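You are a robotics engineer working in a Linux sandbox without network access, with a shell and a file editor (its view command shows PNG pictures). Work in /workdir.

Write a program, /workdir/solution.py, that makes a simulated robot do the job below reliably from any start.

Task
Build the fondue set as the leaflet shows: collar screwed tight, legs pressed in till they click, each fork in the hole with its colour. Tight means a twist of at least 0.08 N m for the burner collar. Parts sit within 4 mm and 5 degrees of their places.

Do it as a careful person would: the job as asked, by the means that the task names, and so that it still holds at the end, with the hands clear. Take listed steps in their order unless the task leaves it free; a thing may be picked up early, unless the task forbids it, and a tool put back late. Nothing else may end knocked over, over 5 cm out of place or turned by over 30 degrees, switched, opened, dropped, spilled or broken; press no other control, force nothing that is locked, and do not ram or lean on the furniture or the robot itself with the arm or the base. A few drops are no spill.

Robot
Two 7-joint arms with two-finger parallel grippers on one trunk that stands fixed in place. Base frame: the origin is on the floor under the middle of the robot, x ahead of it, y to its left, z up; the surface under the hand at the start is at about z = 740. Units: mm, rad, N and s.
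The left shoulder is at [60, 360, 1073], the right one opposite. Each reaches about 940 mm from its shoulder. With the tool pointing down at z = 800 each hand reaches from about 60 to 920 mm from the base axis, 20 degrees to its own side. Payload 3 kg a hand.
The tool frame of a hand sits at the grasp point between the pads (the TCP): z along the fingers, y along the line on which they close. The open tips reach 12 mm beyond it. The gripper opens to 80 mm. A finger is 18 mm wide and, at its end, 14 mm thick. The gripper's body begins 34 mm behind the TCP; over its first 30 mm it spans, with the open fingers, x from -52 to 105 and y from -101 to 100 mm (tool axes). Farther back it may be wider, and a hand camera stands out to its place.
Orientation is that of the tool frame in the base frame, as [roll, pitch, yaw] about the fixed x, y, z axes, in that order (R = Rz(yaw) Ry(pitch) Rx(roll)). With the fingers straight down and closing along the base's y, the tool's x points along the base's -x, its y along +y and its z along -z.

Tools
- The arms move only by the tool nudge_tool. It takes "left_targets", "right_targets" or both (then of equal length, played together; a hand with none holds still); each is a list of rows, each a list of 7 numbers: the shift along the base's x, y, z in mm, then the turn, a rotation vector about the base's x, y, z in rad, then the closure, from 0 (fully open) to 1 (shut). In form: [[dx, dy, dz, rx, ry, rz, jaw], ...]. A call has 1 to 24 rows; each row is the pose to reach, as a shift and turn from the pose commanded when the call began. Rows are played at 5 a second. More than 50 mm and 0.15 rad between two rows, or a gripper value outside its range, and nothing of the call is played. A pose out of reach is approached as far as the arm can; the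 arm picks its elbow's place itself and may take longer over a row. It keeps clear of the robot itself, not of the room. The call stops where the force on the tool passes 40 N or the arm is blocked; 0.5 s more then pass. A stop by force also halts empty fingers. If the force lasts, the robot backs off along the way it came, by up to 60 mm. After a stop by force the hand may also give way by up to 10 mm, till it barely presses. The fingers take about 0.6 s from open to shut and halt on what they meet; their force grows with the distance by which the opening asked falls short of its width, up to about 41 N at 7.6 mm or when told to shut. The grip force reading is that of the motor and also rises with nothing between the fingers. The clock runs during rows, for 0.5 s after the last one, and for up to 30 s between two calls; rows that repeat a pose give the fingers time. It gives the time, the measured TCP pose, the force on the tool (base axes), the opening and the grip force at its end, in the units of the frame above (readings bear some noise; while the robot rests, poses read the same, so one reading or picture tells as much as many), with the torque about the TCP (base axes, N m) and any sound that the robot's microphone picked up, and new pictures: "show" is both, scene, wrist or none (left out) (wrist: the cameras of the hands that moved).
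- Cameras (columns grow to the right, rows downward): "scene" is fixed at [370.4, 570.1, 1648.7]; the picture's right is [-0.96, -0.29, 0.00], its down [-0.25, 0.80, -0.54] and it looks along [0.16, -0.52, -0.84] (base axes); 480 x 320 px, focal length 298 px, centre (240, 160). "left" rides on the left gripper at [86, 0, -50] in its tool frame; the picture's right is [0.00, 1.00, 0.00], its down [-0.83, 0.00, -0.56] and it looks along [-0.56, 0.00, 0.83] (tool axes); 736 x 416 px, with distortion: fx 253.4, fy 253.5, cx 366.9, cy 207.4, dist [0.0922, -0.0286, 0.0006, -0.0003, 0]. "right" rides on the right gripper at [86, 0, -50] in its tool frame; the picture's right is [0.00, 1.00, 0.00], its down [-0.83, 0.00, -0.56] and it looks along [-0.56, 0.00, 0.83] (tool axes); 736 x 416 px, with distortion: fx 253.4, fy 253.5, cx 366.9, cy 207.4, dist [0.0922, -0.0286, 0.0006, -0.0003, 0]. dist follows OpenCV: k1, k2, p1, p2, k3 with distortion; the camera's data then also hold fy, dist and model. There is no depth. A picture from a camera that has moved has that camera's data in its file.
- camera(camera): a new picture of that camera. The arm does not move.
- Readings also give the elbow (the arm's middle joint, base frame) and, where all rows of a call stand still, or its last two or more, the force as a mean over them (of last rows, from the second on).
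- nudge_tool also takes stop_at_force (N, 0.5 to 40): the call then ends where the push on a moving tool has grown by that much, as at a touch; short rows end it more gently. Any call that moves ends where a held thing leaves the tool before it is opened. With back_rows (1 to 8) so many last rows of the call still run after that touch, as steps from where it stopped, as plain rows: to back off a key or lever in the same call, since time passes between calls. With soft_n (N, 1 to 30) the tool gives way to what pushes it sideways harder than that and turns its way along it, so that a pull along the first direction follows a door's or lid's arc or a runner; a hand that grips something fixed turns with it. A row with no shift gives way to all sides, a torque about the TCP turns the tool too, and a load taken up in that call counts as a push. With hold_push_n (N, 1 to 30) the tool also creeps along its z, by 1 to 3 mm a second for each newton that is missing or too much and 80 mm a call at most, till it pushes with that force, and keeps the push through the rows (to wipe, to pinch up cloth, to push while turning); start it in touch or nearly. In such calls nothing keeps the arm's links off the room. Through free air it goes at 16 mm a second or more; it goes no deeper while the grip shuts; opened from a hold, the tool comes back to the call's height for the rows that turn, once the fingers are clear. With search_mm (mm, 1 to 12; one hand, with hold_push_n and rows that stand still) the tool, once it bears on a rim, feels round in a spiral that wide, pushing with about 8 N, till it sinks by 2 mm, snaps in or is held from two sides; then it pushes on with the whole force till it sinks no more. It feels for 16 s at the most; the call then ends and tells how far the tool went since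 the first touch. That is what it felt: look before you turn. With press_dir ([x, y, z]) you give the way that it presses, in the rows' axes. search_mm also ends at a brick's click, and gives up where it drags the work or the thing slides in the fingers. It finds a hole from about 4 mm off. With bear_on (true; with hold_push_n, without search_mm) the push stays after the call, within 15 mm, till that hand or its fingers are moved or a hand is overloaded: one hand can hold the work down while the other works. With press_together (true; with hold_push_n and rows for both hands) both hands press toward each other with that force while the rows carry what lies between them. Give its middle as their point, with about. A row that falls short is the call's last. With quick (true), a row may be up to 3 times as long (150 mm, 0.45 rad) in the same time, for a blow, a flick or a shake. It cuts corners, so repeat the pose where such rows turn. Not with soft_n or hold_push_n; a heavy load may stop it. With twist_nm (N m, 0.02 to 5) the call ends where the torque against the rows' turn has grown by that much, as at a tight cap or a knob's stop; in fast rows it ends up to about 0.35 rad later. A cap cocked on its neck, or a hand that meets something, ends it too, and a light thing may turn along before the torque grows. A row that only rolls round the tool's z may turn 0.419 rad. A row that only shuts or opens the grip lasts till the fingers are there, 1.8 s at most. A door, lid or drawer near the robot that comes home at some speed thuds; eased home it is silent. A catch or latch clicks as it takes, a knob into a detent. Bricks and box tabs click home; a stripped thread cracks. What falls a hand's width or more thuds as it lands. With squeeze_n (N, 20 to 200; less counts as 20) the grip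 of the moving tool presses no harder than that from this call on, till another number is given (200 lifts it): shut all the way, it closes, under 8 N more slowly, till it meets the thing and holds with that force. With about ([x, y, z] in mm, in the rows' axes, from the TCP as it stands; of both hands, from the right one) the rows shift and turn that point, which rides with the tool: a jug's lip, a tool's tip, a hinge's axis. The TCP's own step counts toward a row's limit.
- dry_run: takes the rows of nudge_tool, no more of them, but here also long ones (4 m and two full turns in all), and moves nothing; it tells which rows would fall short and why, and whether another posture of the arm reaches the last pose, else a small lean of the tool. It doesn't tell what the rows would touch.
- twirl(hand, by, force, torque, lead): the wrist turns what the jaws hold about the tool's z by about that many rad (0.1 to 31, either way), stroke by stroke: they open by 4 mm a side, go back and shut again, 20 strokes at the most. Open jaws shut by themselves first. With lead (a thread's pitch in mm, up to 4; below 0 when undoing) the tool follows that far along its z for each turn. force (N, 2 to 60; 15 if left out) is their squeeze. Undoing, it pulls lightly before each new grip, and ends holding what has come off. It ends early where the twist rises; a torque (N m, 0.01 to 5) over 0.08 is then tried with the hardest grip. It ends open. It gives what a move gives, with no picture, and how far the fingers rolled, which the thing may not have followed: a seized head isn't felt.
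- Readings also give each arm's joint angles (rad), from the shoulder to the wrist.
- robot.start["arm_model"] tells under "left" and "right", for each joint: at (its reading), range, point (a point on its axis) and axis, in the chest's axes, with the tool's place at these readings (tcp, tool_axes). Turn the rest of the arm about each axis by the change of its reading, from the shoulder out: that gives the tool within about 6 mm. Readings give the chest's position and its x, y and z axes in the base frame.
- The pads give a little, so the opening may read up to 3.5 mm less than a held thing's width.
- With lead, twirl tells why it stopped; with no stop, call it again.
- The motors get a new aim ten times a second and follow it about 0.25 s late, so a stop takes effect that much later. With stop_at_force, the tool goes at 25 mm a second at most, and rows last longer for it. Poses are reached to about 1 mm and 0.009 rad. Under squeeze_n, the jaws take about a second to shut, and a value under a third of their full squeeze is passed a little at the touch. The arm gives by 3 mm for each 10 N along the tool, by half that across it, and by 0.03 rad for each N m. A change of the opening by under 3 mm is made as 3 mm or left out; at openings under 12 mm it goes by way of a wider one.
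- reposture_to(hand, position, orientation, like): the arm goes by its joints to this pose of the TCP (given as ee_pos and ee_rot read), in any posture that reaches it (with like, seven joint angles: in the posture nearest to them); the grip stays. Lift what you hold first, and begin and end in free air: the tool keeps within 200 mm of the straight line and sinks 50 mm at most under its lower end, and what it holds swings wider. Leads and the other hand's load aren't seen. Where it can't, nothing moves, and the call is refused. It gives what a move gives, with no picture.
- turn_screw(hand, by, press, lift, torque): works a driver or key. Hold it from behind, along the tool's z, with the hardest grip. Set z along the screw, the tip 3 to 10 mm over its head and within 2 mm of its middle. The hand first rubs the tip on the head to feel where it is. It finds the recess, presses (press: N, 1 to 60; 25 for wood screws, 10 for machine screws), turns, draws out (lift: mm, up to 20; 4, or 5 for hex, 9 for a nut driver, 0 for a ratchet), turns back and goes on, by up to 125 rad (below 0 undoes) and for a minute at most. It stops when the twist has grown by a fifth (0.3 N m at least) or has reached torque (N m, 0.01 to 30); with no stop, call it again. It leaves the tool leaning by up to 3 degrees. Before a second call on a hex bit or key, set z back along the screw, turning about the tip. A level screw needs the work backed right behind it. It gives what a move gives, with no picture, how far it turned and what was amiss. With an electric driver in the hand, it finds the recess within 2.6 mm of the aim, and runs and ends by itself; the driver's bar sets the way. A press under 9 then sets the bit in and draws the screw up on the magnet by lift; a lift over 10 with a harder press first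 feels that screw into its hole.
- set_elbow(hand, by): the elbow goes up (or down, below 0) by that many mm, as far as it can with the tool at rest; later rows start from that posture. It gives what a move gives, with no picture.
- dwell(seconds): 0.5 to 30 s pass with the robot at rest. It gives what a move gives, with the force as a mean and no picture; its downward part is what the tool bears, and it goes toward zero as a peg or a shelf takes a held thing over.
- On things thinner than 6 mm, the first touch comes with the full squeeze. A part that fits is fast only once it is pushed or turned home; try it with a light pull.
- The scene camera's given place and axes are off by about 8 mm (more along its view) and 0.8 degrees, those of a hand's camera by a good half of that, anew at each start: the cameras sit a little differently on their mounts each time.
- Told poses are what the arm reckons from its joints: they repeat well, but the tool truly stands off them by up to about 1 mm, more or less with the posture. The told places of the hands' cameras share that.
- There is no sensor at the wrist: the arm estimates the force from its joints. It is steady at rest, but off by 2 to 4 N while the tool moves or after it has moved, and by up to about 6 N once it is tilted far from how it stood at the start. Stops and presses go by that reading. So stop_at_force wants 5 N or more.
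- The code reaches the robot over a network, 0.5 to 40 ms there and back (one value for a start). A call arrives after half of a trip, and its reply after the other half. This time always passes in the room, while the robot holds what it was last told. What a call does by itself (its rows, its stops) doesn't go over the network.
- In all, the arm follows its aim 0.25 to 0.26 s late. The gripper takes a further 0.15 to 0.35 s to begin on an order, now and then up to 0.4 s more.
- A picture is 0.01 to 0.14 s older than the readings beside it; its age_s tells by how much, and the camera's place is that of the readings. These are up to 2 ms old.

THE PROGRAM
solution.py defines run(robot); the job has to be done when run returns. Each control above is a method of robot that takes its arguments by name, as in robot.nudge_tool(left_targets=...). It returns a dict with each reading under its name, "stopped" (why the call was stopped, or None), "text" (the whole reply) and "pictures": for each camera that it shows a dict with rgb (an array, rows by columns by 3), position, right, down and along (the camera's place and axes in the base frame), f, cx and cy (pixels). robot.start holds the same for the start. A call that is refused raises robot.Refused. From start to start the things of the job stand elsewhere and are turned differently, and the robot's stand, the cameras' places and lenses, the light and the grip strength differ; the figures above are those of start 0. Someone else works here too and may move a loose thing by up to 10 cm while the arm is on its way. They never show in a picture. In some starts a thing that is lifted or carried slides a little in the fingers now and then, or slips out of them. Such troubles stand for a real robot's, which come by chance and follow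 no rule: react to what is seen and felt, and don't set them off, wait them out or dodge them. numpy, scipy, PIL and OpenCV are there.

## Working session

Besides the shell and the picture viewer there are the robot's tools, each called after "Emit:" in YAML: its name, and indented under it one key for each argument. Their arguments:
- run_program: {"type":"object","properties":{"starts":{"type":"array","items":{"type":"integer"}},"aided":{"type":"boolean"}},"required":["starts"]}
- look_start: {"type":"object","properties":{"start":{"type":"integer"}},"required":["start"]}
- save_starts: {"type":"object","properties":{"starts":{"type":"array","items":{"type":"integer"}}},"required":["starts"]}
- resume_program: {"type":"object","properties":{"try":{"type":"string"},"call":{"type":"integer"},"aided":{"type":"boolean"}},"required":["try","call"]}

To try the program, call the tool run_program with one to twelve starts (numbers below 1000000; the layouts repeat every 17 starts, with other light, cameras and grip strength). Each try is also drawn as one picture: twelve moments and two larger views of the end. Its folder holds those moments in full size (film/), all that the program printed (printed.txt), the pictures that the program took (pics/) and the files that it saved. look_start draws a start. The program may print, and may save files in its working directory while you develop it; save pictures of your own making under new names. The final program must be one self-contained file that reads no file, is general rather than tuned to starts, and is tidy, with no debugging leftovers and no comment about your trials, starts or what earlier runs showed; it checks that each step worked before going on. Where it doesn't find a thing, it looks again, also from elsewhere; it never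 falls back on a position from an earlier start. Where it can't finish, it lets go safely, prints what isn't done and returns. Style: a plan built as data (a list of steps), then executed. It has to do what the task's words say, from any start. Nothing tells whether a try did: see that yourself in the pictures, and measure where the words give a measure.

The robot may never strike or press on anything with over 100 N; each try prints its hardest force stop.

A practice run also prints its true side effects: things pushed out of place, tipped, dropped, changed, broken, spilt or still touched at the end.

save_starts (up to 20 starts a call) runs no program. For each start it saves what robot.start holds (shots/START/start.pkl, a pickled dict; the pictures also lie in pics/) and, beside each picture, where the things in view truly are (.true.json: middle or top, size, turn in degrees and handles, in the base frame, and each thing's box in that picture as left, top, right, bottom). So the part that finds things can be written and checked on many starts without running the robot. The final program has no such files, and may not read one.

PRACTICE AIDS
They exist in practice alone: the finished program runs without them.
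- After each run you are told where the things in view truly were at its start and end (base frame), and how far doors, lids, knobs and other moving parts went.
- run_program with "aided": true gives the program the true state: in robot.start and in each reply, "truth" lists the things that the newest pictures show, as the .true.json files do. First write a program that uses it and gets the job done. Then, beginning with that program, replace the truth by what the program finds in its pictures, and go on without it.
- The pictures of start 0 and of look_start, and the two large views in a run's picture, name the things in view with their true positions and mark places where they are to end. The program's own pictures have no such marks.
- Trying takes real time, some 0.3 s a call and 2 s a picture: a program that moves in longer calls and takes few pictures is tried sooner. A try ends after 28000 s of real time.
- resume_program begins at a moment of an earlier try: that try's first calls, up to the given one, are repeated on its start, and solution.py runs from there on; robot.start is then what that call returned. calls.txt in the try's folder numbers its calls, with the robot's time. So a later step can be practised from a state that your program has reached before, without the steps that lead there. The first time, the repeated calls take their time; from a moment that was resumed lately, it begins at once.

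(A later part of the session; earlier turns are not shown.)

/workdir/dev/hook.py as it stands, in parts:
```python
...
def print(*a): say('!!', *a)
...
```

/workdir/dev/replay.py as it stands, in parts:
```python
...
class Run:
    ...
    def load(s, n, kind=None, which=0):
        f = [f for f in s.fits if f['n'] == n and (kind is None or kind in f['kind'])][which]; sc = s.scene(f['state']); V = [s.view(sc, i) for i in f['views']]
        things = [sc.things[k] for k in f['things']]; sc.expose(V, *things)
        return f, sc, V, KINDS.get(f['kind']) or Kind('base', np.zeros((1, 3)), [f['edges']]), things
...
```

```bash
cd /workdir; cat src/70_job.py
```

```text
# ------------------------------------------------------------------------------------------ assembly

@dataclass(eq=False)
class Fitting:
    """Where a part belongs and how it gets there."""
    kind: Kind
    seat: np.ndarray                # the part's place in the board's frame
    entry: float                    # how far above that it is clear of what takes it
    base: tuple = (BOARD,)          # the parts on which it is lined up
    stops: tuple = (-4, 3)          # between which heights above its seat it comes to rest if it has gone in
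    fasten: callable = None
    leans: bool = False             # its hole leaves it so much play that it does not stay upright

    def goal(self, scene):
        return scene.board.pose @ self.seat

    def occupant(self, scene):
        return next((thing for thing in scene.built(self.kind) if length(spot(thing.seat) - spot(self.seat)) < 1), None)

    def miss(self, scene, pose):
        """How far a pose is from the seat: sideways, in height and in angle."""
        off, folds = inverse(self.goal(scene)) @ pose, self.kind.folds
        yaw = np.angle(np.exp(1j * folds * heading(off))) / folds if folds and not self.fasten else 0
        return length(spot(off)[:2]), spot(off)[2], np.hypot(lean(off), yaw)

    def accepts(self, scene, pose):
        sideways, height, angle = self.miss(scene, pose)
        return sideways < 3 + 2 * self.leans and abs(height) < 3 + 2 * self.leans and angle < 0.06 + 0.09 * self.leans


def gauge_base(scene, fitting, views):
    """A guess about the board's pose, as told by the parts on which the fitting builds."""
    board, parts = scene.board, scene.built(*fitting.base)
    edges = [np.c_[apply(part.seat, part.kind.edges[:, :3]), rotate(part.seat, part.kind.edges[:, 3:6]),
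                   rotate(part.seat, part.kind.edges[:, 6:9]), part.kind.edges[:, 9:]] for part in parts]
    base = Kind("base", np.concatenate([apply(part.seat, part.kind.skin) for part in parts]), edges,
                [(colour, apply(part.seat, points)) for part in parts for colour, points in part.kind.swatches])
    track(scene, board, views[:1], 2)
    guess = scene.fit(views, Guess(base, board.pose, (1.5, 1.5, 0.7, 0.003, 0.003, 0.01)), *parts)
    if guess.refuted(LIKELY):
        guess.change[:] = 0
        if len(views) > 2 and track(scene, board, views, least=LIKELY).refuted(LIKELY - 0.1 * board.doubts):
            board.lost, board.doubts = True, board.doubts + 1
            raise Trouble("the board is not where it was")
    return guess


def line_up(scene, arm, fitting, seat, helpings):
    """Brings the held thing just over its seat by eye; returns the seat's pose.

    The other hand lends so many views, and more where the thing or its base is hard to make out.
    """
    thing, helper, goal, views = arm.held, scene.partner(arm), scene.board.pose @ seat, []
    for _ in range(5):
        views = [scene.look(arm)] + [scene.look(helper) for _ in views[1:2]]
        with suppress(Refusal):
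            while len(views) <= helpings:
                views.append(look_at(scene, helper, spot(raised(goal, fitting.entry + 12)), views[-1:]))
        for view in views[1:]:
            view.slack = 3 * view.slack
        held, base = gauge_grip(scene, arm, views), gauge_base(scene, fitting, views)
        if held.refuted(LIKELY + 0.08 * (len(views) == 2)) or base.refuted(LIKELY):
            if helpings < 2:
                helpings += 1
                continue
        elif len(views) > 1:
            adjust(views, [held, base], (1.8, 1.3, 1.0))
            arm.finds_held_at(held.best)
        goal = base.best @ seat
        off = inverse(raised(goal, fitting.entry + 7)) @ thing.pose
        if length(spot(off) * (1, 1, 0.5)) < 2.5 and lean(off) < 0.03:
            break
        arm.move(raised(goal @ arm.grip, fitting.entry + 7), 10)
    return goal


TAPS = np.r_[[np.zeros(3)], hoop(1.0, 0, 5), hoop(1.9, 0, 8)][:, :2]       # where the way in is felt for


def insert(scene, arm, fitting):
    """Lines the held thing up over its seat and lowers it by feel; returns the seat, turned as the thing is."""
    thing, (lowest, highest) = arm.held, fitting.stops
    seat = inverse(scene.board.pose) @ bring_over(scene, arm, fitting.goal(scene), fitting.entry + 45)
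    for attempt in range(3):
        goal = line_up(scene, arm, fitting, seat, min(thing.kind.awkward + attempt, 2))
        for x, y in TAPS if attempt else TAPS[:6]:
            arm.move(shift(x, y, fitting.entry + 4) @ goal @ arm.grip, 5)
            arm.feel(shift(x, y, -12) @ goal @ arm.grip, 7, 2.5)
            height = spot(thing.pose)[2] - spot(goal)[2]
            if lowest < height < highest:
                park(scene, scene.partner(arm))
                return seat
            arm.move(raised(arm.pose, max(fitting.entry + 4 - height, 4)), 8)
            if height <= lowest:
                break
    raise Trouble("it does not go in")


def screw_tight(arm):
    """Screws the collar down till the twist stops it twice running."""
    collar, arm.held, stops = arm.held, None, 0
    try:
        for _ in range(5):
            reply = arm.call("twirl", hand=arm.name, by=22, force=20, torque=0.15, lead=3)
            stops = stops + 1 if "twist at the wrist rose" in reply["text"] else 0
            if stops == 2:
                return
        raise Trouble("it does not get tight")
    finally:
        arm.held, arm.jaw = collar, 1 - arm.opening / FULL_OPENING


def press_home(arm):
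    """Presses a leg down till it clicks; without a click, a light pull tells whether it is fast."""
    def clicked():
        return "snap" in arm.sounds or "click" in arm.sounds

    arm.stay(8, hold_push_n=30, press_dir=[0, 0, -1])
    if not clicked():
        arm.feel(raised(arm.pose, -26), 38, 2)
    arm.ease_off()
    if not clicked():
        start = arm.pose
        fast = arm.feel(raised(start, 7), 6, 1)
        arm.feel(start, 6, 2)
        if not fast:
            raise Trouble("it does not click")


def lean_over(scene, arm):
    """Leans a fork toward the side on which its tines leave it the least play, so that it does not topple."""
    aside = arm.pose[:3, 1] * np.sign(arm.pose[:3, 1] @ scene.board.pose[:3, 1])
    arm.move(swung(arm.pose, 0.04 * np.cross(Z, aside), spot(arm.held.pose)), 3)


def confirm(scene, fitting, thing, views):
    """Checks by eye that a thing sits in its place; where the views leave doubt, it adds some from other sides."""
    for extra in range(4):
        if len(views) > fitting.leans:
            track(scene, scene.board, views, 2)
            if fitting.leans:
                guess = Guess(thing.kind, thing.pose, (1, 1, 1.5, 0.06, 0.06, 0.01), frame=raised(thing.pose, fitting.entry / 2))
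            else:
                guess = Guess(thing.kind, thing.pose, (2, 2, 2, 0.03, 0.03, 0.16 if fitting.fasten else 0.05))
            present = (scene.fit(views, guess, thing).merit or 0) > PRESENT - 0.03 * extra
            if present and fitting.accepts(scene, guess.best):
                return scene.set_seat(thing, thing.seat @ turn(Z, guess.change[5]))
        if extra < 3:
            views = views[-2:] + [look_at(scene, nearest_arm(scene, thing.centre), thing.centre, views[-1:] * extra, (200, 260, 330))]
    scene.set_seat(thing, None)
    thing.pose, thing.lost = guess.best, not present
    raise Trouble("it does not sit right")


def fetch(scene, thing, goal):
    """Takes a thing up with a grip that suits its goal, by way of the table if need be; returns the arm."""
    for arm in scene.arms:
        if arm.held is thing:
            return arm
    for _ in range(6):
        hold = None
        with suppress(Trouble):
            hold, stop = (None, None) if thing.toppled else plan_carry(scene, thing, goal)
        fallen = hold is None
        if fallen:
            hold, stop = plan_rescue(scene, thing)
        pick(scene, thing, hold)
        if stop is None:
            return hold.arm
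        set_down(scene, hold.arm, stop)
        if fallen:
            find_again(scene, thing)
    raise Trouble("no grip suits its place")


def grip_in_place(scene, thing):
    """Grips a thing where it stands; returns the arm."""
    hold = best_of(map(cheapest, stances(scene, thing, thing.pose)))
    if not hold:
        raise Trouble("no hand can take it")
    take_hold(scene, thing, hold)
    return hold.arm


def put_in(scene, fitting, thing):
    """Builds one thing in and checks it. What stands in its place already is at most gripped anew, to be fastened."""
    sideways, height, angle = fitting.miss(scene, thing.pose)
    if thing.seat is not None or not fitting.fasten and fitting.accepts(scene, thing.pose):
        scene.set_seat(thing, fitting.seat)
        return confirm(scene, fitting, thing, [])
    if fitting.fasten and sideways < 3 and height < fitting.stops[1] and angle < 0.08:
        arm, seat = grip_in_place(scene, thing), fitting.seat
    else:
        arm = fetch(scene, thing, fitting.goal(scene))
        seat = insert(scene, arm, fitting)
    try:
        if fitting.fasten:
            if min(length(spot(grip.pose) - spot(arm.grip)) for grip in GRIPS[thing.kind] if not grip.cost) > 8:
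                raise Trouble("it needs a better grip")
            fitting.fasten(arm)
        if fitting.leans:
            lean_over(scene, arm)
        scene.set_seat(thing, seat)
    finally:
        if arm.held:
            let_go(arm)
    confirm(scene, fitting, thing, [scene.look(arm)])


def nearest(things, kind, goal):
    return min((thing for thing in things if thing.kind is kind and thing.seat is None), key=lambda thing: length(thing.centre - spot(goal)))


def build_in(scene, fittings):
    """Builds in the parts of one step; one that fails is tried again after the others."""
    for last_turn in (len(fittings) == 1, True):
        for fitting in fittings:
            if not fitting.occupant(scene):
                with suppress(*[Trouble] * (not last_turn)):
                    persist(scene, put_in, fitting, nearest(scene.things, fitting.kind, fitting.goal(scene)))


def move_closer(scene, thing, goal, built):
    """Moves a thing to where it can still be fetched once the built things stand."""
    hold, stop = plan_carry(scene, thing, goal, built)
    if stop is not None:
        pick(scene, thing, hold)
        set_down(scene, hold.arm, stop)


def bring_near(scene, fittings):
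    """Moves those parts of the coming steps to the front that the stand and the pot would bar the way to."""
    later = list(scene.things)
    for fitting in fittings:
        goal = fitting.goal(scene)
        thing = nearest(later, fitting.kind, goal)
        later.remove(thing)
        if fitting.kind in (BOWL, RAIL):
            with suppress(Trouble):
                persist(scene, move_closer, thing, goal, later, attempts=4)
        later.append(Thing(fitting.kind, goal, fitting.seat))


def look_over(scene, fittings):
    """Checks once more the parts that only lie in their places, and puts right what has come out."""
    views = []
    for point in apply(scene.board.pose, [(0, 145, 90), (0, -100, 40)]):
        for _ in range(2):
            with suppress(Trouble):
                views.append(look_at(scene, nearest_arm(scene, point), point, views[-1:], (260, 330, 400)))
    for fitting in fittings:
        with suppress(Trouble):
            confirm(scene, fitting, fitting.occupant(scene), views)
    build_in(scene, fittings)


# ---------------------------------------------------------------------------------------------- plan

@dataclass
class Step:
    title: str
    action: callable
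    fittings: list = ()


LEGS = [Fitting(LEG, shift(x, y, -10), 10, stops=(-4, 5.5), fasten=press_home) for x, y in SOCKETS]
POT_RING = [Fitting(RING, shift(z=85), 12, (LEG,))]
CHEESE_POT = [Fitting(POT, shift(z=94) @ turn(Z, np.radians(-20)), 10, (RING,), (-9, 6))]
BOWLS = [Fitting(BOWL, shift(x, -135, -RECESS_DEPTH), 12) for x in (0, 66, -66)]
FORK_RAIL = [Fitting(RAIL, shift(y=145), 16)]
FORK_SET = [Fitting(FORKS[colour], shift(x, 145, 0), 45, (RAIL,), (-5, 5), leans=True) for colour, x in reversed(RAIL_HOLES.items())]

PLAN = [
    Step("find the parts", lambda scene, _: survey(scene)),
    Step("set the burner bowl into the board", build_in, [Fitting(BURNER, shift(z=-RECESS_DEPTH), 12)]),
    Step("put the fuel cup into the burner bowl", build_in, [Fitting(CUP, shift(z=-8), 22, (BURNER,))]),
    Step("screw the collar tight", build_in, [Fitting(COLLAR, shift(z=9.5), 16, (BURNER, CUP), (3, 9), screw_tight)]),
    Step("put the snuffer on", build_in, [Fitting(SNUFFER, shift(z=28.5), 7, (COLLAR,))]),
    Step("bring far parts within reach", bring_near, LEGS + POT_RING + CHEESE_POT + BOWLS + FORK_RAIL),
    Step("press the legs in", build_in, LEGS),
    Step("lay the ring on the legs", build_in, POT_RING),
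    Step("set the pot on the ring", build_in, CHEESE_POT),
    Step("set the pickle bowls into the board", build_in, BOWLS),
    Step("set the fork rail on its pins", build_in, FORK_RAIL),
    Step("stand each fork in the hole of its colour", build_in, FORK_SET),
    Step("look the set over", look_over, CHEESE_POT + BOWLS + FORK_RAIL + FORK_SET),
]


def withdraw(scene):
    """Leaves the hands empty and clear of the work; what cannot be put aside is lowered till it bears on something."""
    for arm in scene.arms:
        with suppress(Trouble):
            if arm.held:
                put_aside(scene, arm)
            if arm.held:
                arm.feel(raised(arm.pose, scene.level - arm.held.cloud[:, 2].min() - 5), 6)
                let_go(arm)
    for arm in scene.arms:
        with suppress(Trouble):
            park(scene, arm)


def run(robot):
    scene = Scene(robot)
    for index, step in enumerate(PLAN):
        try:
            step.action(scene, step.fittings)
        except Trouble as trouble:
            print(f"Stopped, because {trouble}. Not done:", "; ".join(step.title for step in PLAN[index:]))
            break
    else:
        print("The fondue set is built.")
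    withdraw(scene)
```

```bash
cd /workdir; cat dev/hook.py; cat dev/replay.py; cat dev/lib.py | head -60; cat dev/t40.py
```

```text
# ---- dev hooks
import pickle, time, re, os, traceback
np.set_printoptions(precision=2, suppress=True, linewidth=220)
KINDS = {k.name: k for k in list(globals().values()) + list(FORKS.values()) if isinstance(k, Kind)}
LOG = dict(n=0, fits=[], states={}, t=0, truth={}); _T0 = time.time()
_logf = open('log.txt', 'w'); _print = print
def say(*a): _print(f'[{LOG["n"]}]', *a, file=_logf, flush=True)
def print(*a): say('!!', *a)
class Proxy:
    def __init__(s, r): s.r = r; s.start = r.start; s.Refused = r.Refused
    def __getattr__(s, name):
        def call(**k):
            LOG['n'] += 1
            try: rep = getattr(s.r, name)(**k)
            except s.r.Refused as e: say('REFUSED', name, e); raise
            LOG['t'] = rep.get('t', LOG['t'])
            for t in rep.get('truth') or []: LOG['truth'].setdefault(t['name'], []).append((LOG['n'], t))
            if name != 'camera':
                h = k.get('hand') or ('left' if 'left_targets' in k else 'right')
                extra = [l for l in rep['text'].split('\n') if not re.match(r'(t:|left_|right_|chest|stops so far|\w+ joints allow)', l) and l.strip()]
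                opts = {a: b for a, b in k.items() if not a.endswith('targets') and a not in ('hand', 'position', 'orientation', 'like')}
                if extra or rep['stopped'] or set(opts) - {'stop_at_force', 'squeeze_n'} or name not in ('nudge_tool', 'reposture_to'):
                    say(' ', name if name != 'nudge_tool' else '', h[0], opts, np.array(rep[h + '_ee_pos']), 'F', np.array(rep[h + '_ft_force']), 'op', rep[h + '_opening'], '|', re.sub(r'; the commanded pose now.*?got|\(\w+ hand\): the force on the tool changed by as much as was asked', '', ' / '.join(extra))[:400])
            if name != 'camera':
                LOG.setdefault('reads', {})[LOG['n']] = {a: b for a, b in rep.items() if a.startswith(('left_', 'right_'))}
            return rep
        return call
def _state(sc): return dict(level=sc.level, floor=sc.floor, low=sc.low, high=sc.high, things=[(t.kind.name, t.pose, t.seat) for t in sc.things], lost=[t.lost for t in sc.things],
    arms=[(a.mount, a.jaw, sc.things.index(a.held) if a.held in sc.things else None, a.grip, 0) for a in sc.arms])
def _restore(sc, st):
    sc.level, sc.floor, sc.low, sc.high = st['level'], st['floor'], st['low'], st['high']
    sc.things = [Thing(KINDS[k], p, s) for k, p, s in st['things']]; sc.board = sc.things[0]
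    for t, l in zip(sc.things, st.get('lost', ())): t.lost = l
    sc.set_seat(sc.board, np.eye(4))
    for a, (m, j, h, g, l) in zip(sc.arms, st['arms']): a.mount, a.jaw, a.held, a.grip, a.least_opening = m, j, None if h is None else sc.things[h], g, l
_look = Scene.look
def _l(sc, arm):
    v = _look(sc, arm); v.info = dict(n=LOG['n'], hand=arm.name, tool=v.tool, mount=v.mount, arms=[dict(a.readings, pictures=None, text=None, truth=None) for a in sc.arms[:1]][0]); return v
Scene.look = _l
_fit = Scene.fit
def _f(sc, views, g, *things):
    m = _fit(sc, views, g, *things).merit
    say(f'    fit {g.kind.name} x{len(views)} {-1 if m is None else m:.2f} d', g.change[:3], np.degrees(g.change[3:]).round(1))
    LOG['fits'].append(dict(n=LOG['n'], kind=g.kind.name, edges=g.kind.edges if g.kind is not KINDS.get(g.kind.name) else None, pose=g.pose, best=g.best, slack=g.slack, frame=g.frame, m=m, views=[v.info for v in views], state=_state(sc), things=[sc.things.index(t) for t in things if t in sc.things]))
    return g
Scene.fit = _f
def _wrap(name, before=None, after=None):
    f = globals()[name]
    def g(*a, **k):
        if before: before(*a, **k)
        r = f(*a, **k)
        if after: after(r, *a, **k)
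        return r
    globals()[name] = g
def _dump(): pickle.dump(LOG, open('log.pkl', 'wb'))
FITTINGS = [f for st in PLAN if st.action is build_in for f in st.fittings]
def _step(sc, f, *a):
    i = FITTINGS.index(f)
    if i not in LOG['states']: LOG['states'][i] = (LOG['n'], _state(sc)); say(f'=== {i} {f.kind.name} t={LOG["t"]:.0f} real={time.time() - _T0:.0f}'); _dump()
_wrap('put_in', _step)
_wrap('plan_rescue', lambda sc, th: say('  rescue', th.kind.name))
def _regain(sc, keep_hold): LOG['states'][f'r{LOG["n"]}'] = (LOG['n'], _state(sc)); _dump()
_wrap('regain', _regain)
def _tr(th, p=None):
    p = th.centre if p is None else p; c = [(n, t) for k, v in LOG['truth'].items() if all(w in k for w in th.kind.name.split()) for n, t in v[-12:] if n > LOG['n'] - 3]
    return min(((round(float(length(p - t['centre'])), 1), t['centre'], t['tilt']) for n, t in c), default=None)
_wrap('find_again', None, lambda r, sc, th: say('  found again', th.kind.name, th.centre.round(1), 'lean %.0f' % np.degrees(lean(th.pose)), 'board', apply(inverse(sc.board.pose), [th.centre])[0].round(), _tr(th)))
def _sf(r, sc, th, views, point, reach):
    LOG.setdefault('searches', []).append(dict(n=LOG['n'], state=_state(sc), thing=sc.things.index(th), places=list(th.places), views=[v.info for v in views], point=point, reach=reach, result=r)); _dump()
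    m = None if r[1] is None else apply(r[1], [th.kind.middle])[0]
    say('    fallen', th.kind.name, len(views), reach, '%.2f' % r[0], *(() if m is None else (m.round(), int(np.degrees(lean(r[1]))), _tr(th, m))))
_wrap('search_fallen', None, _sf)
_wrap('set_down', lambda sc, arm, g: say('  set down at', apply(g, [arm.held.kind.middle])[0].round()))
_wrap('take_hold', lambda sc, th, h: say('  pick', h.arm.name, th.centre.round(), 'cost %.1f' % h.cost, 'grip', spot(h.grip.pose).round(), 'z', h.grip.pose[:3, 2], 'q', h.posture),
      lambda r, sc, th, h: say('  picked: op', h.arm.opening, 'F', h.arm.reading('ft_force'), 'M', h.arm.reading('moment')))
_wrap('insert', lambda sc, arm, st: say('  insert'), lambda r, sc, arm, st: say('  inserted at', spot(inverse(sc.board.pose @ r) @ arm.held.pose), 'F', arm.reading('ft_force')))
_G = {}
_wrap('gauge_grip', lambda sc, arm, v: _G.update(g=arm.grip), lambda r, sc, arm, v: (lambda d: (length(spot(d)) > 2.5 or length(turn_between(np.eye(4), d)) > 0.04) and say('  GRIP changed', spot(d), np.degrees(turn_between(np.eye(4), d)), 'op', arm.opening))(inverse(arm.grip) @ _G['g']))
_wrap('search', None, lambda r, v, k, *a: LOG['states'] or say('    search', k.name, len(v), [round(float(m), 2) for m, _ in r]))
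_wrap('find', None, lambda r, sc, views, kind, count: say('  found', kind.name, len(views), [apply(p, [kind.middle])[0].round(1).tolist() for p in r]))
_wrap('calibrate', None, lambda r, *a: say('  calibrated %.2f' % r[0], spot(r[1]), np.degrees(heading(r[1])), [spot(m) for m in r[2].values()]))
def _load(robot, run, i):
    import glob
    L = pickle.load(open(sorted(glob.glob(f'/workdir/runs/{run}*'))[0] + '/log.pkl', 'rb')); n, st = L['states'][i]
    robot.start = LOG['start'] = L.get('start') or pickle.load(open('/workdir/shots/0/start.pkl', 'rb'))
    LOG['n'] = n; sc = Scene(robot); _restore(sc, st); sc.arms[0].readings.update(robot.dwell(seconds=0.5)); return sc
def tr(robot, arm, *names):
    r = robot.camera(camera=arm.name)
    return [(t['name'][-6:], t['centre'], t['yaw'], t['tilt']) for t in r.get('truth', []) if any(n in t['name'] for n in names)]
_run = run
def run(robot):
    LOG['start'] = {k: v for k, v in robot.start.items() if k != 'pictures'}; LOG['start']['pictures'] = {h: {k: v for k, v in p.items() if k != 'rgb'} for h, p in robot.start.get('pictures', {}).items()}
    try: (globals().get('dev_run') or _run)(Proxy(robot))
    except BaseException: e = '\n'.join(l for l in traceback.format_exc().split('\n') if not re.match(r'\s*[~^]+$', l))[-600:]; say(e); _print(e[-300:])
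    finally: say(f'END t={LOG["t"]:.0f} real={time.time() - _T0:.0f}'); _dump()
from lib import *
import json
KINDS = {k.name: k for k in list(globals().values()) + list(FORKS.values()) if isinstance(k, Kind)}
class Fake:
    class Refused(Exception): pass
    def __init__(s, n=0): s.start = pickle.load(open(f'/workdir/shots/{n}/start.pkl', 'rb'))
class Run:
    def __init__(s, name):
        s.dir = sorted(glob.glob(f'/workdir/runs/{name}*'))[0]; s.log = pickle.load(open(s.dir + '/log.pkl', 'rb')); s.fits = s.log['fits']
        cams = [int(l.split()[0]) for l in open(s.dir + '/calls.txt') if l.split()[-1] == 'camera']
        pics = sorted((f for f in glob.glob(s.dir + '/pics/*.png') if not os.path.basename(f).startswith('000')), key=lambda f: int(os.path.basename(f).split('_')[0]))
        s.pics = dict(zip(cams[::-1], pics[::-1]))
    def scene(s, st):
        sc = Scene(Fake()); sc.level, sc.floor, sc.low, sc.high = st['level'], st['floor'], st['low'], st['high']
        sc.things = [Thing(KINDS[k], p, q) for k, p, q in st['things']]; sc.board = sc.things[0]
        for a, (m, j, h, g, l) in zip(sc.arms, st['arms']): a.mount, a.jaw, a.held, a.grip, a.least_opening = m, j, None if h is None else sc.things[h], g, l
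        return sc
    def view(s, sc, i):
        f = s.pics[i['n']]; P = json.load(open(f[:-3] + 'json'))
        P['rgb'] = cv2.imread(f)[..., ::-1]; sc.arms[0].readings.update(i['arms'])
        skin = np.concatenate([a.skin() for a in sc.arms])
        return View(P, i['tool'], i['mount'], i['hand'], skin[length(skin - spot(i['tool'] @ i['mount'])) > 45])
    def load(s, n, kind=None, which=0):
        f = [f for f in s.fits if f['n'] == n and (kind is None or kind in f['kind'])][which]; sc = s.scene(f['state']); V = [s.view(sc, i) for i in f['views']]
        things = [sc.things[k] for k in f['things']]; sc.expose(V, *things)
        return f, sc, V, KINDS.get(f['kind']) or Kind('base', np.zeros((1, 3)), [f['edges']]), things
def pic_view(R, n, mounts=None):
    f = R.pics[n]; P = json.load(open(f[:-3] + 'json')); P['rgb'] = cv2.imread(f)[..., ::-1]; hand = 'left' if 'left' in f else 'right'
    sc = Scene(Fake()); arm = sc.arms[hand == 'right']
    cam = shift(*P['position']); cam[:3, :3] = Rotation.from_matrix(np.transpose([P[k] for k in ('right', 'down', 'along')])).as_matrix()
    tool = cam @ inverse(arm.mount); v = View(P, tool, mounts[hand] if mounts else arm.mount, hand, apply(tool, hand_skin(80)[length(hand_skin(80) - spot(arm.mount)) > 45])); v.hide_behind(np.zeros((0, 3)), 10); v.n = n; v.age = P['age_s']
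    return v
if __name__ == '__main__':
    R = Run(sys.argv[1]); ims = []; size = int(os.environ.get('S', 420))
    for a in sys.argv[2:]:
        n, *k = a.split(':'); f, sc, V, kind, th = R.load(int(n), k[0] if k else None, -1)
        for v in V if os.environ.get('ALL') else V[-1:]: ims.append(overlay(v, [(kind, f['best'])], size, pad=int(os.environ.get('PAD', 15)), full=bool(os.environ.get('FULL'))))
    montage('a', ims, min(len(ims), int(os.environ.get('C', 3))))
import sys, glob, pickle, time, os
for _f in sorted(glob.glob('/workdir/src/*.py')):
    exec(compile(open(_f).read(), _f, 'exec'), globals())
np.set_printoptions(precision=2, suppress=True, linewidth=200)
def save(n, im): cv2.imwrite(f'/workdir/tmp/{n}.png', np.ascontiguousarray(im[..., ::-1]))
NOM = np.array([[0, -.8274, -.5616, 86], [1, 0, 0, 0], [0, -.5616, .8274, -50], [0, 0, 0, 1.]])
def P4(p, R):
    M = np.eye(4); M[:3, :3] = R; M[:3, 3] = p; return M
def fingers0(op):
    f = np.r_[box_skin((-10, 0, -6), (10, 14, 12)), box_skin((-10, 4, -20), (10, 20, -6)), box_skin((-10, 6, -36), (10, 26, -20))] + (0, op / 2, 0)
    return np.r_[f, f * (1, -1, 1), box_skin((-22, -101, -60), (22, 101, -34))]
CALS = pickle.load(open('/workdir/dev/cals.pkl', 'rb'))
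def dataset(s, cal=True):
    D, T, A = pickle.load(open(glob.glob(f'/workdir/runs/00[67]_start{s}/data.pkl')[0], 'rb'))
    out = []
    for tag, h, P, pose, op in D:
        e = CALS[s][4:10] if h == 'left' else CALS[s][10:16]
        tool = P4(*pose)
        v = View(P, tool, NOM @ twist(np.r_[e[:3], e[3:] / 100]) if cal else NOM, h, apply(tool, fingers0(op))); v.tag = tag
        v.hide_behind(np.zeros((0, 3)), 10); out.append(v)
    return out, T
def truth_pose(t, table=740):
    n = t['name']; c = np.array(t['centre'], float); yaw = np.radians(t['yaw']); base = shift(c[0], c[1], table)
    if n == 'fondue board': return BOARD, base @ turn(Z, yaw + np.pi / 2) @ shift(z=BOARD_TOP)
    if n == 'burner bowl': return BURNER, base @ turn(Z, yaw + np.pi / 2) @ shift(29.3)
    if n == 'cheese pot': return POT, base @ turn(Z, yaw - np.pi / 2) @ shift(-39.5)
    if n == 'fork rail': return RAIL, base @ turn(Z, yaw + np.pi / 2)
    if n == 'stand leg': return LEG, base @ shift(z=7)
    if 'dipping' in n: return FORKS[n.split()[0]], base @ turn(Z, yaw + np.pi / 2) @ shift(107.5, 0, 20) @ LYING
    k = {'fuel cup': CUP, 'snuffer': SNUFFER, 'pot ring': RING, 'pickle bowl': BOWL, 'burner collar': COLLAR}[n]
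    return k, base @ turn(Z, yaw)
def overlay(view, items, size=300, pad=12, full=False):
    pts = []
    for kind, pose in items:
        _, u, _, seen = view.trace(kind.edges, pose); pts.append(u[seen])
    u = np.concatenate(pts) if pts else np.zeros((0, 2))
    if full or not len(u): lo = np.zeros(2, int); hi = view.size
    else: lo = np.maximum(u.min(0) - pad, 0).astype(int); hi = np.minimum(u.max(0) + pad, view.size).astype(int)
    k = size / max(hi - lo)
    im = np.clip(cv2.resize(view.image[lo[1]:hi[1], lo[0]:hi[0]], None, fx=k, fy=k, interpolation=cv2.INTER_CUBIC), 0, 255).astype(np.uint8)
    for q in (u - lo + .5) * k - .5: cv2.circle(im, tuple(int(v) for v in q * 16), 12, (0, 255, 0), -1, cv2.LINE_AA, 4)
    if full: return np.ascontiguousarray(im[::-1, ::-1])
    o = np.zeros((size, size, 3), np.uint8); o[:im.shape[0], :im.shape[1]] = im[:size, :size]; return np.ascontiguousarray(o[::-1, ::-1])
def montage(name, ims, cols):
    ims = list(ims)
    while len(ims) % cols: ims.append(ims[0] * 0)
    save(name, np.vstack([np.hstack(ims[i:i + cols]) for i in range(0, len(ims), cols)]))
from replay import *
import re
def cases():
    out = []
    for d in sorted(glob.glob('/workdir/runs/02[3-9]_*') + glob.glob('/workdir/runs/0[3-9]?_*')):
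        if not os.path.exists(d + '/log.txt'): continue
        L = open(d + '/log.txt').read().split('\n'); cur = None
        for l in L:
            m = re.match(r'\[(\d+)\]\s+search (.*?) (\d+) \[', l)
            if m and int(m.group(1)) > 60:
                n, k, c = int(m.group(1)), m.group(2), int(m.group(3))
                if c == 1 and not (cur and cur[2] == [n]): cur = [os.path.basename(d), k, [n]]; out.append(cur)
                elif cur and c == len(cur[2]) + 1 and c <= 3: cur[2].append(n)
    return [c for c in out if len(c[2]) > 1]
def setup(name, kn, ns):
    R = Run(name); f = [f for f in R.fits if f['n'] < ns[0]][-1]
    rs = [v for k, v in R.log['states'].items() if str(k)[0] == 'r' and f['n'] <= v[0] < ns[0]]
    st = rs[-1][1] if rs else f['state']; sc = R.scene(st)
    cands = [t for t in sc.things if t.kind.name == kn and t.seat is None]
    mounts = {a.name: a.mount for a in sc.arms}; V = [pic_view(R, n, mounts) for n in ns]
    p = np.array(R.log['reads'][max(k for k in R.log['reads'] if k <= max(f['n'], rs[-1][0] if rs else 0))][V[0].hand + '_ee_pos']) if 'reads' in R.log else spot(V[0].tool)
    th = min(cands, key=lambda t: length(t.centre - p)) if cands else None
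    for v in V:
        r = R.log.get('reads', {}); ks = [k for k in r if k < v.n]
        if ks:
            sc.arms[0].readings.update(r[max(ks)]); skin = np.concatenate([a.skin() for a in sc.arms]); v.robot_skin = skin[length(skin - spot(v.camera)) > 45]
    T = [t for k, v in R.log['truth'].items() if all(w in k for w in kn.split()) for n, t in v if n in ns]
    return R, sc, th, V, T
if __name__ == '__main__':
    C = cases(); sel = [int(a) for a in sys.argv[1:]] or range(len(C)); ims = []
    for i in sel:
        name, kn, ns = C[i]; R, sc, th, V, T = setup(name, kn, ns)
        if th is None: print(i, name, kn, 'no thing'); continue
        V = V[:int(os.environ.get('NV', 2))]; sc.expose(V, th, allowance=0); t0 = time.time(); c = th.centre[:2]
        w, P = search_fallen(sc, th, V, th.centre, 160)
        if P is None: print(i, name, kn, 'none'); continue
        P = settled(sc, th.kind, P); K = TUMBLED.get(th.kind, th.kind); mid = apply(P, [K.middle])[0]
        t = min(T, key=lambda t: length(mid - t['centre'])) if T else None
        print(i, name[2:], kn, ns[0], f'{time.time() - t0:.0f}s ev {w:.2f}', 'lk %.2f' % likeness(V, K, P, True), f'lean {np.degrees(lean(P)):.0f}', t and (t['tilt'], (mid - t['centre']).round(1)), flush=True)
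        ims += [overlay(v, [(K, P)], 200, 25) for v in V[:2]]
    montage(os.environ.get('O', 'a'), ims, min(8, len(ims)))
```

```bash
cd /workdir; sed -n '1,400p' runs/025_start30/log.txt | awk -F'[][]' '$2>=403 && $2<=600' | cut -c1-200 | head -120
```

```text
[403]     fallen stand leg 3 30 0.12 [696. -57. 773.] 90 None
[403]   found again stand leg [695.9 -57.1 773.1] lean 90 board [27. 27.  7.] None
[403]   rescue stand leg
[403]   pick right [696. -57. 773.] cost 1.8 grip [ 7.  0. 86.] z [-1.  0. -0.] q [ 0.42  0.77 -0.01  1.42  0.01  0.96  0.75]
[413]     fit stand leg x1 0.64 d [-0.35 -0.23  0.1 ] [ 0.   0.  -0.1]
[413]     fit stand leg x1 0.64 d [-0.01 -0.    0.09] [0. 0. 0.]
[413]     fit pickle bowl x1 -1.00 d [0. 0. 0.] [0. 0. 0.]
[413]     fit leg block x1 -1.00 d [0. 0. 0.] [0. 0. 0.]
[413]     fit stand leg x1 -1.00 d [0. 0. 0.] [0. 0. 0.]
[413]     fit stand leg x1 -1.00 d [0. 0. 0.] [0. 0. 0.]
[413]     fit stand leg x1 -1.00 d [0. 0. 0.] [0. 0. 0.]
[415]     fit stand leg x1 0.58 d [-0.22  0.48  0.26] [0. 0. 0.]
[415]     fit stand leg x2 0.60 d [ 0.09 -0.23  0.32] [0. 0. 0.]
[417]     fit stand leg x1 0.52 d [-0.09  0.23  0.24] [-0.  -0.   0.1]
[417]     fit stand leg x2 0.55 d [-0.02 -0.02  0.24] [ 0.  0. -0.]
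[418]   picked: op 11.6 F [-0.1  0.8  0.3] M [-0.11 -0.06  0.31]
[420]     fit stand leg x1 0.66 d [0.06 0.14 0.04] [-0.   0.  -0.1]
[420]     fit stand leg x1 0.67 d [ 0.01  0.02 -1.85] [-0.   0.5  0.1]
[420]     fit pickle bowl x1 -1.00 d [0. 0. 0.] [0. 0. 0.]
[420]     fit pickle bowl x1 -1.00 d [0. 0. 0.] [0. 0. 0.]
[420]     fit leg block x1 -1.00 d [0. 0. 0.] [0. 0. 0.]
[420]     fit stand leg x1 -1.00 d [0. 0. 0.] [0. 0. 0.]
[420]     fit stand leg x1 -1.00 d [0. 0. 0.] [0. 0. 0.]
[420]     fit stand leg x1 -1.00 d [0. 0. 0.] [0. 0. 0.]
[420]   set down at [610. 140. 747.]
[429]     fit stand leg x1 0.63 d [0.01 0.06 0.05] [-0.  -0.   0.1]
[429]     fit stand leg x1 0.66 d [-0.03  0.04 -0.91] [-0.  -0.1  0.2]
[431]    r {'stop_at_force': 6} [577.1 140.7 756. ] F [-0.9 -0.9  1.2] op 11.6 | stopped in row 6 
[448]     fallen stand leg 2 160 0.33 [612. 141. 747.] 89 None
[452]     fallen stand leg 3 30 0.32 [612. 141. 747.] 89 None
[452]   found again stand leg [612.4 141.1 747. ] lean 90 board [-46. 229. -19.] None
[452]   pick left [612. 141. 747.] cost 2.8 grip [ 7.  0. 78.] z [-1.  0. -0.] q [ 0.3   0.5   0.06  1.97 -0.05  0.67 -2.75]
[457]     fit stand leg x1 0.74 d [ 0.32 -0.84  0.26] [ 0.   0.  -0.2]
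[457]     fit stand leg x1 0.73 d [ 0.13 -0.01  0.21] [0. 0. 0.]
[457]     fit fork rail x1 -1.00 d [0. 0. 0.] [0. 0. 0.]
[457]     fit green fork x1 0.70 d [ 0.   -0.05 -0.02] [-0.  0.  0.]
[457]     fit white fork x1 0.72 d [-0.    0.04 -0.01] [-0. -0.  0.]
[459]     fit stand leg x1 0.71 d [1.09 0.12 0.21] [-0.   0.   0.4]
[459]     fit stand leg x2 0.73 d [-0.51 -0.03  0.11] [ 0.  -0.  -0.1]
[461]     fit stand leg x1 0.66 d [ 0.37  0.16 -0.08] [ 0.  -0.   0.2]
[461]     fit stand leg x2 0.69 d [ 0.1  -0.05  0.05] [ 0. -0.  0.]
[462]   picked: op 11.6 F [-0.6  0.8  0.9] M [-0.1   0.01  0.03]
[464]     fit stand leg x1 0.60 d [0.07 0.19 0.01] [-0.  -0.   0.1]
[464]     fit stand leg x1 0.59 d [ 0.38  0.2  -0.13] [-0.   0.   0.2]
[464]     fit fork rail x1 -1.00 d [0. 0. 0.] [0. 0. 0.]
[464]     fit red fork x1 0.68 d [-0.02  0.27  0.19] [ 0.   0.1 -0.3]
[464]     fit green fork x1 0.62 d [ 0.08 -0.86 -0.16] [ 0.  -0.   0.1]
[464]     fit white fork x1 0.63 d [-0.03  0.34  0.09] [-0.  -0.   0.1]
[464]     fit purple fork x1 0.70 d [-0.05  0.54  0.27] [ 0. -0.  0.]
[464]   insert
[472]     fit stand leg x1 0.57 d [0.04 0.2  0.03] [-0.  -0.   0.1]
[472]     fit stand leg x1 0.57 d [0.01 0.2  0.13] [-0.1 -0.1  0.1]
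[472]     fit board x1 0.72 d [ 0.2  -0.48  0.06] [0.1 0.  0.1]
[472]     fit base x1 0.72 d [ 0.02 -0.03  0.05] [ 0.  0. -0.]
[474]     fit stand leg x1 0.45 d [-0.02  0.12  0.03] [-0.   0.  -0.1]
[474]     fit stand leg x1 0.48 d [-0.33  0.1   0.17] [-0.   0.2  0.2]
[474]     fit board x1 0.70 d [ 0.08  0.22 -0.  ] [ 0.1 -0.  -0. ]
[474]     fit base x1 0.70 d [0.02 0.02 0.02] [ 0.  0. -0.]
[476]    l {'stop_at_force': 7} [709.9 -31.6 835.4] F [-1.6  3.8  0. ] op 11.6 | stopped in row 8 
[476]   inserted at [0.09 0.03 1.66] F [-1.6  3.8  0. ]
[478] !! mishap: it needs a better grip
[478]   pick right [714. -38. 812.] cost 0.3 grip [ 0.  0. 80.] z [ 0.  0. -1.] q [ 0.46  0.7   0.    1.39  0.01  1.06 -0.91]
[492]     fit stand leg x1 0.68 d [-0.22 -1.19 -0.01] [-0.1 -0.1 -0. ]
[492]     fit stand leg x1 0.68 d [ 0.01  0.01 -0.  ] [-0.1 -0.1 -0. ]
[494]     fit stand leg x1 0.75 d [-0.24 -0.06 -0.11] [-0.  -0.1 -0. ]
[494]     fit stand leg x2 0.73 d [ 0.14  0.07 -0.08] [-0.1 -0.1 -0. ]
[496]     fit stand leg x1 0.87 d [-0.23 -0.3   0.09] [0. 0. 0.]
[496]     fit stand leg x2 0.81 d [0.04 0.07 0.02] [ 0. -0.  0.]
[497]   picked: op 12.7 F [-1.2 -0.1  0.4] M [ 0.01 -0.24  0.41]
[498]    r {'hold_push_n': 30, 'press_dir': [0, 0, -1]} [715.2 -38.4 838. ] F [-6.9 -2.6 30.5] op 12.7 | 
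[499]    r {'stop_at_force': 38} [716.9 -35.8 828.7] F [-5.4  0.4  3.1] op 12.7 | stopped in row 9 (right hand): the force on the tool passed its limit at 41 N (the readings are from after the stop); 
[503] !! mishap: it does not click
[503]   pick left [717. -35. 802.] cost 0.8 grip [ 0.  0. 80.] z [ 0.  0. -1.] q [ 0.54  0.87 -0.    1.12 -0.01  1.16 -0.7 ]
[516]     fit stand leg x1 0.64 d [-1.16 -3.39  0.11] [-0. -0. -0.]
[516]     fit stand leg x1 0.63 d [-0.   -0.11  0.08] [-0. -0. -0.]
[518]     fit stand leg x1 0.62 d [-0.01  0.17  0.06] [-0.1  0.   0. ]
[518]     fit stand leg x2 0.63 d [-0.02  0.04  0.13] [-0.1  0.   0. ]
[520]     fit stand leg x1 0.58 d [ 0.33 -1.6   0.26] [-0.   0.1  0.1]
[520]     fit stand leg x2 0.61 d [-0.28  1.26  0.29] [-0. -0.  0.]
[521]   picked: op 13.0 F [ 0.9  3.2 -1. ] M [-0.43  0.15  0.19]
[523]     fit stand leg x1 0.49 d [ 0.07  0.21 -0.04] [ 0.   0.1 -0. ]
[523]     fit stand leg x1 0.61 d [-0.03  0.15 -0.24] [ 0.2 -0.7  0.1]
[523]   GRIP changed [-0.42  0.04 26.76] [  0.23 -15.55   0.06] op 13.0
[523]     fit stand leg x1 -1.00 d [0. 0. 0.] [0. 0. 0.]
[523]     fit stand leg x1 -1.00 d [0. 0. 0.] [0. 0. 0.]
[523]   insert
[526]     fit stand leg x1 0.50 d [-0.02  0.03 -0.03] [ 0.2 -0.1  0.1]
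[526]     fit stand leg x1 0.55 d [ 0.5   0.08 -0.08] [-0.2 -0.2 -0. ]
[526]     fit board x1 0.74 d [ 0.97 -0.38 -0.24] [-0.1  0.  -0. ]
[526]     fit base x1 0.74 d [ 0.05 -0.01 -0.07] [-0.  0.  0.]
[528]     fit stand leg x1 0.48 d [0.04 0.19 0.01] [0.3 0.  0.1]
[528]     fit stand leg x1 0.61 d [ 0.28  0.22 -0.26] [ 0.2 -0.4  0.1]
[528]   GRIP changed [-0.13  0.21  1.18] [0.24 4.19 0.1 ] op 13.0
[528]     fit board x1 0.74 d [ 0.08 -0.01 -0.15] [-0.   0.1 -0.1]
[528]     fit base x1 0.73 d [ 0.    0.01 -0.04] [-0.  0. -0.]
[530]     fit stand leg x1 0.43 d [0.16 0.1  0.07] [-0.   0.1  0. ]
[530]     fit stand leg x1 0.52 d [0.29 0.09 0.05] [-0.2  0.5 -0. ]
[530]     fit board x1 0.72 d [-0.06  0.12 -0.02] [-0.   0.  -0.1]
[530]     fit base x1 0.72 d [-0.    0.01 -0.  ] [-0.  0. -0.]
[538]     fit stand leg x2 0.53 d [1.26 0.   0.91] [-0.3  2.6 -0. ]
[538]     fit stand leg x2 0.53 d [ 0.07 -0.02  0.16] [-0.3  0.3 -0. ]
[538]   GRIP changed [ 1.33 -0.06  0.92] [-0.34  2.59 -0.05] op 13.0
[538]     fit board x1 0.73 d [-0.09 -0.13  0.12] [-0.1 -0.1 -0. ]
[538]     fit base x2 0.68 d [-0.02  0.02  0.04] [ 0. -0.  0.]
[541]     fit stand leg x2 0.36 d [-0.4   0.02  0.92] [-0.2 -0.2 -0. ]
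[541]     fit stand leg x2 0.51 d [ 0.68  0.04 -0.13] [-0.1 -0.4 -0. ]
[541]   GRIP changed [ 1.36  0.03 -4.58] [-0.08 -7.3  -0.01] op 13.0
[541]     fit board x1 0.75 d [-0.   -0.01 -0.03] [0.1 0.1 0.2]
[541]     fit base x2 0.71 d [-0.07  0.06  0.02] [-0. -0. -0.]
[544]     fit stand leg x2 0.58 d [1.93 0.1  1.05] [-0.2  2.9 -0. ]
[544]     fit stand leg x2 0.59 d [ 0.06  0.06 -0.33] [-0.2  0.1 -0. ]
[544]   GRIP changed [1.93 0.1  1.05] [-0.17  2.91 -0.01] op 13.0
[544]     fit board x1 0.73 d [-0.13  0.15  0.19] [-0.   0.  -0.1]
[544]     fit base x2 0.68 d [-0.05  0.05  0.06] [ 0. -0. -0.]
[547]     fit stand leg x2 0.47 d [0.49 0.04 0.28] [-0.1  1.4 -0. ]
[547]     fit stand leg x2 0.51 d [-0.88 -0.01  0.21] [-0.2 -0.  -0. ]
```

```bash
cd /workdir/dev; S=520 C=3 PAD=25 python3 replay.py 025_start30 457:leg 459:leg 413:leg 474:leg 494:leg 518:leg; grep -h "inserted at" ../runs/025_start3*/log.txt | head -0; grep -B0 -A6 -E "=== [4-7] " ../runs/025_start33/log.txt | head -0; python3 - <<'E'
import pickle
L=pickle.load(open('/workdir/runs/025_start30/log.pkl','rb'))
for k,v in L['truth'].items():
    if 'leg' in k: print(k,len(v),v[0])
v=L['truth']['stand leg']
for n,t in v:
    if n in (350,403,413,457,459,474,494,518,594,600): print(n,t['centre'],t['tilt'],t['yaw'])
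E
```

```text
stand leg 90 (154, {'name': 'stand leg', 'centre': [484.0, 17.0, 800.0], 'size': [13.0, 13.0, 107.0], 'yaw': -97.0, 'tilt': 0, 'foot_top_z': [747.0, 854.0]})
459 [485.0, 17.0, 800.0] 0 -97.0
```

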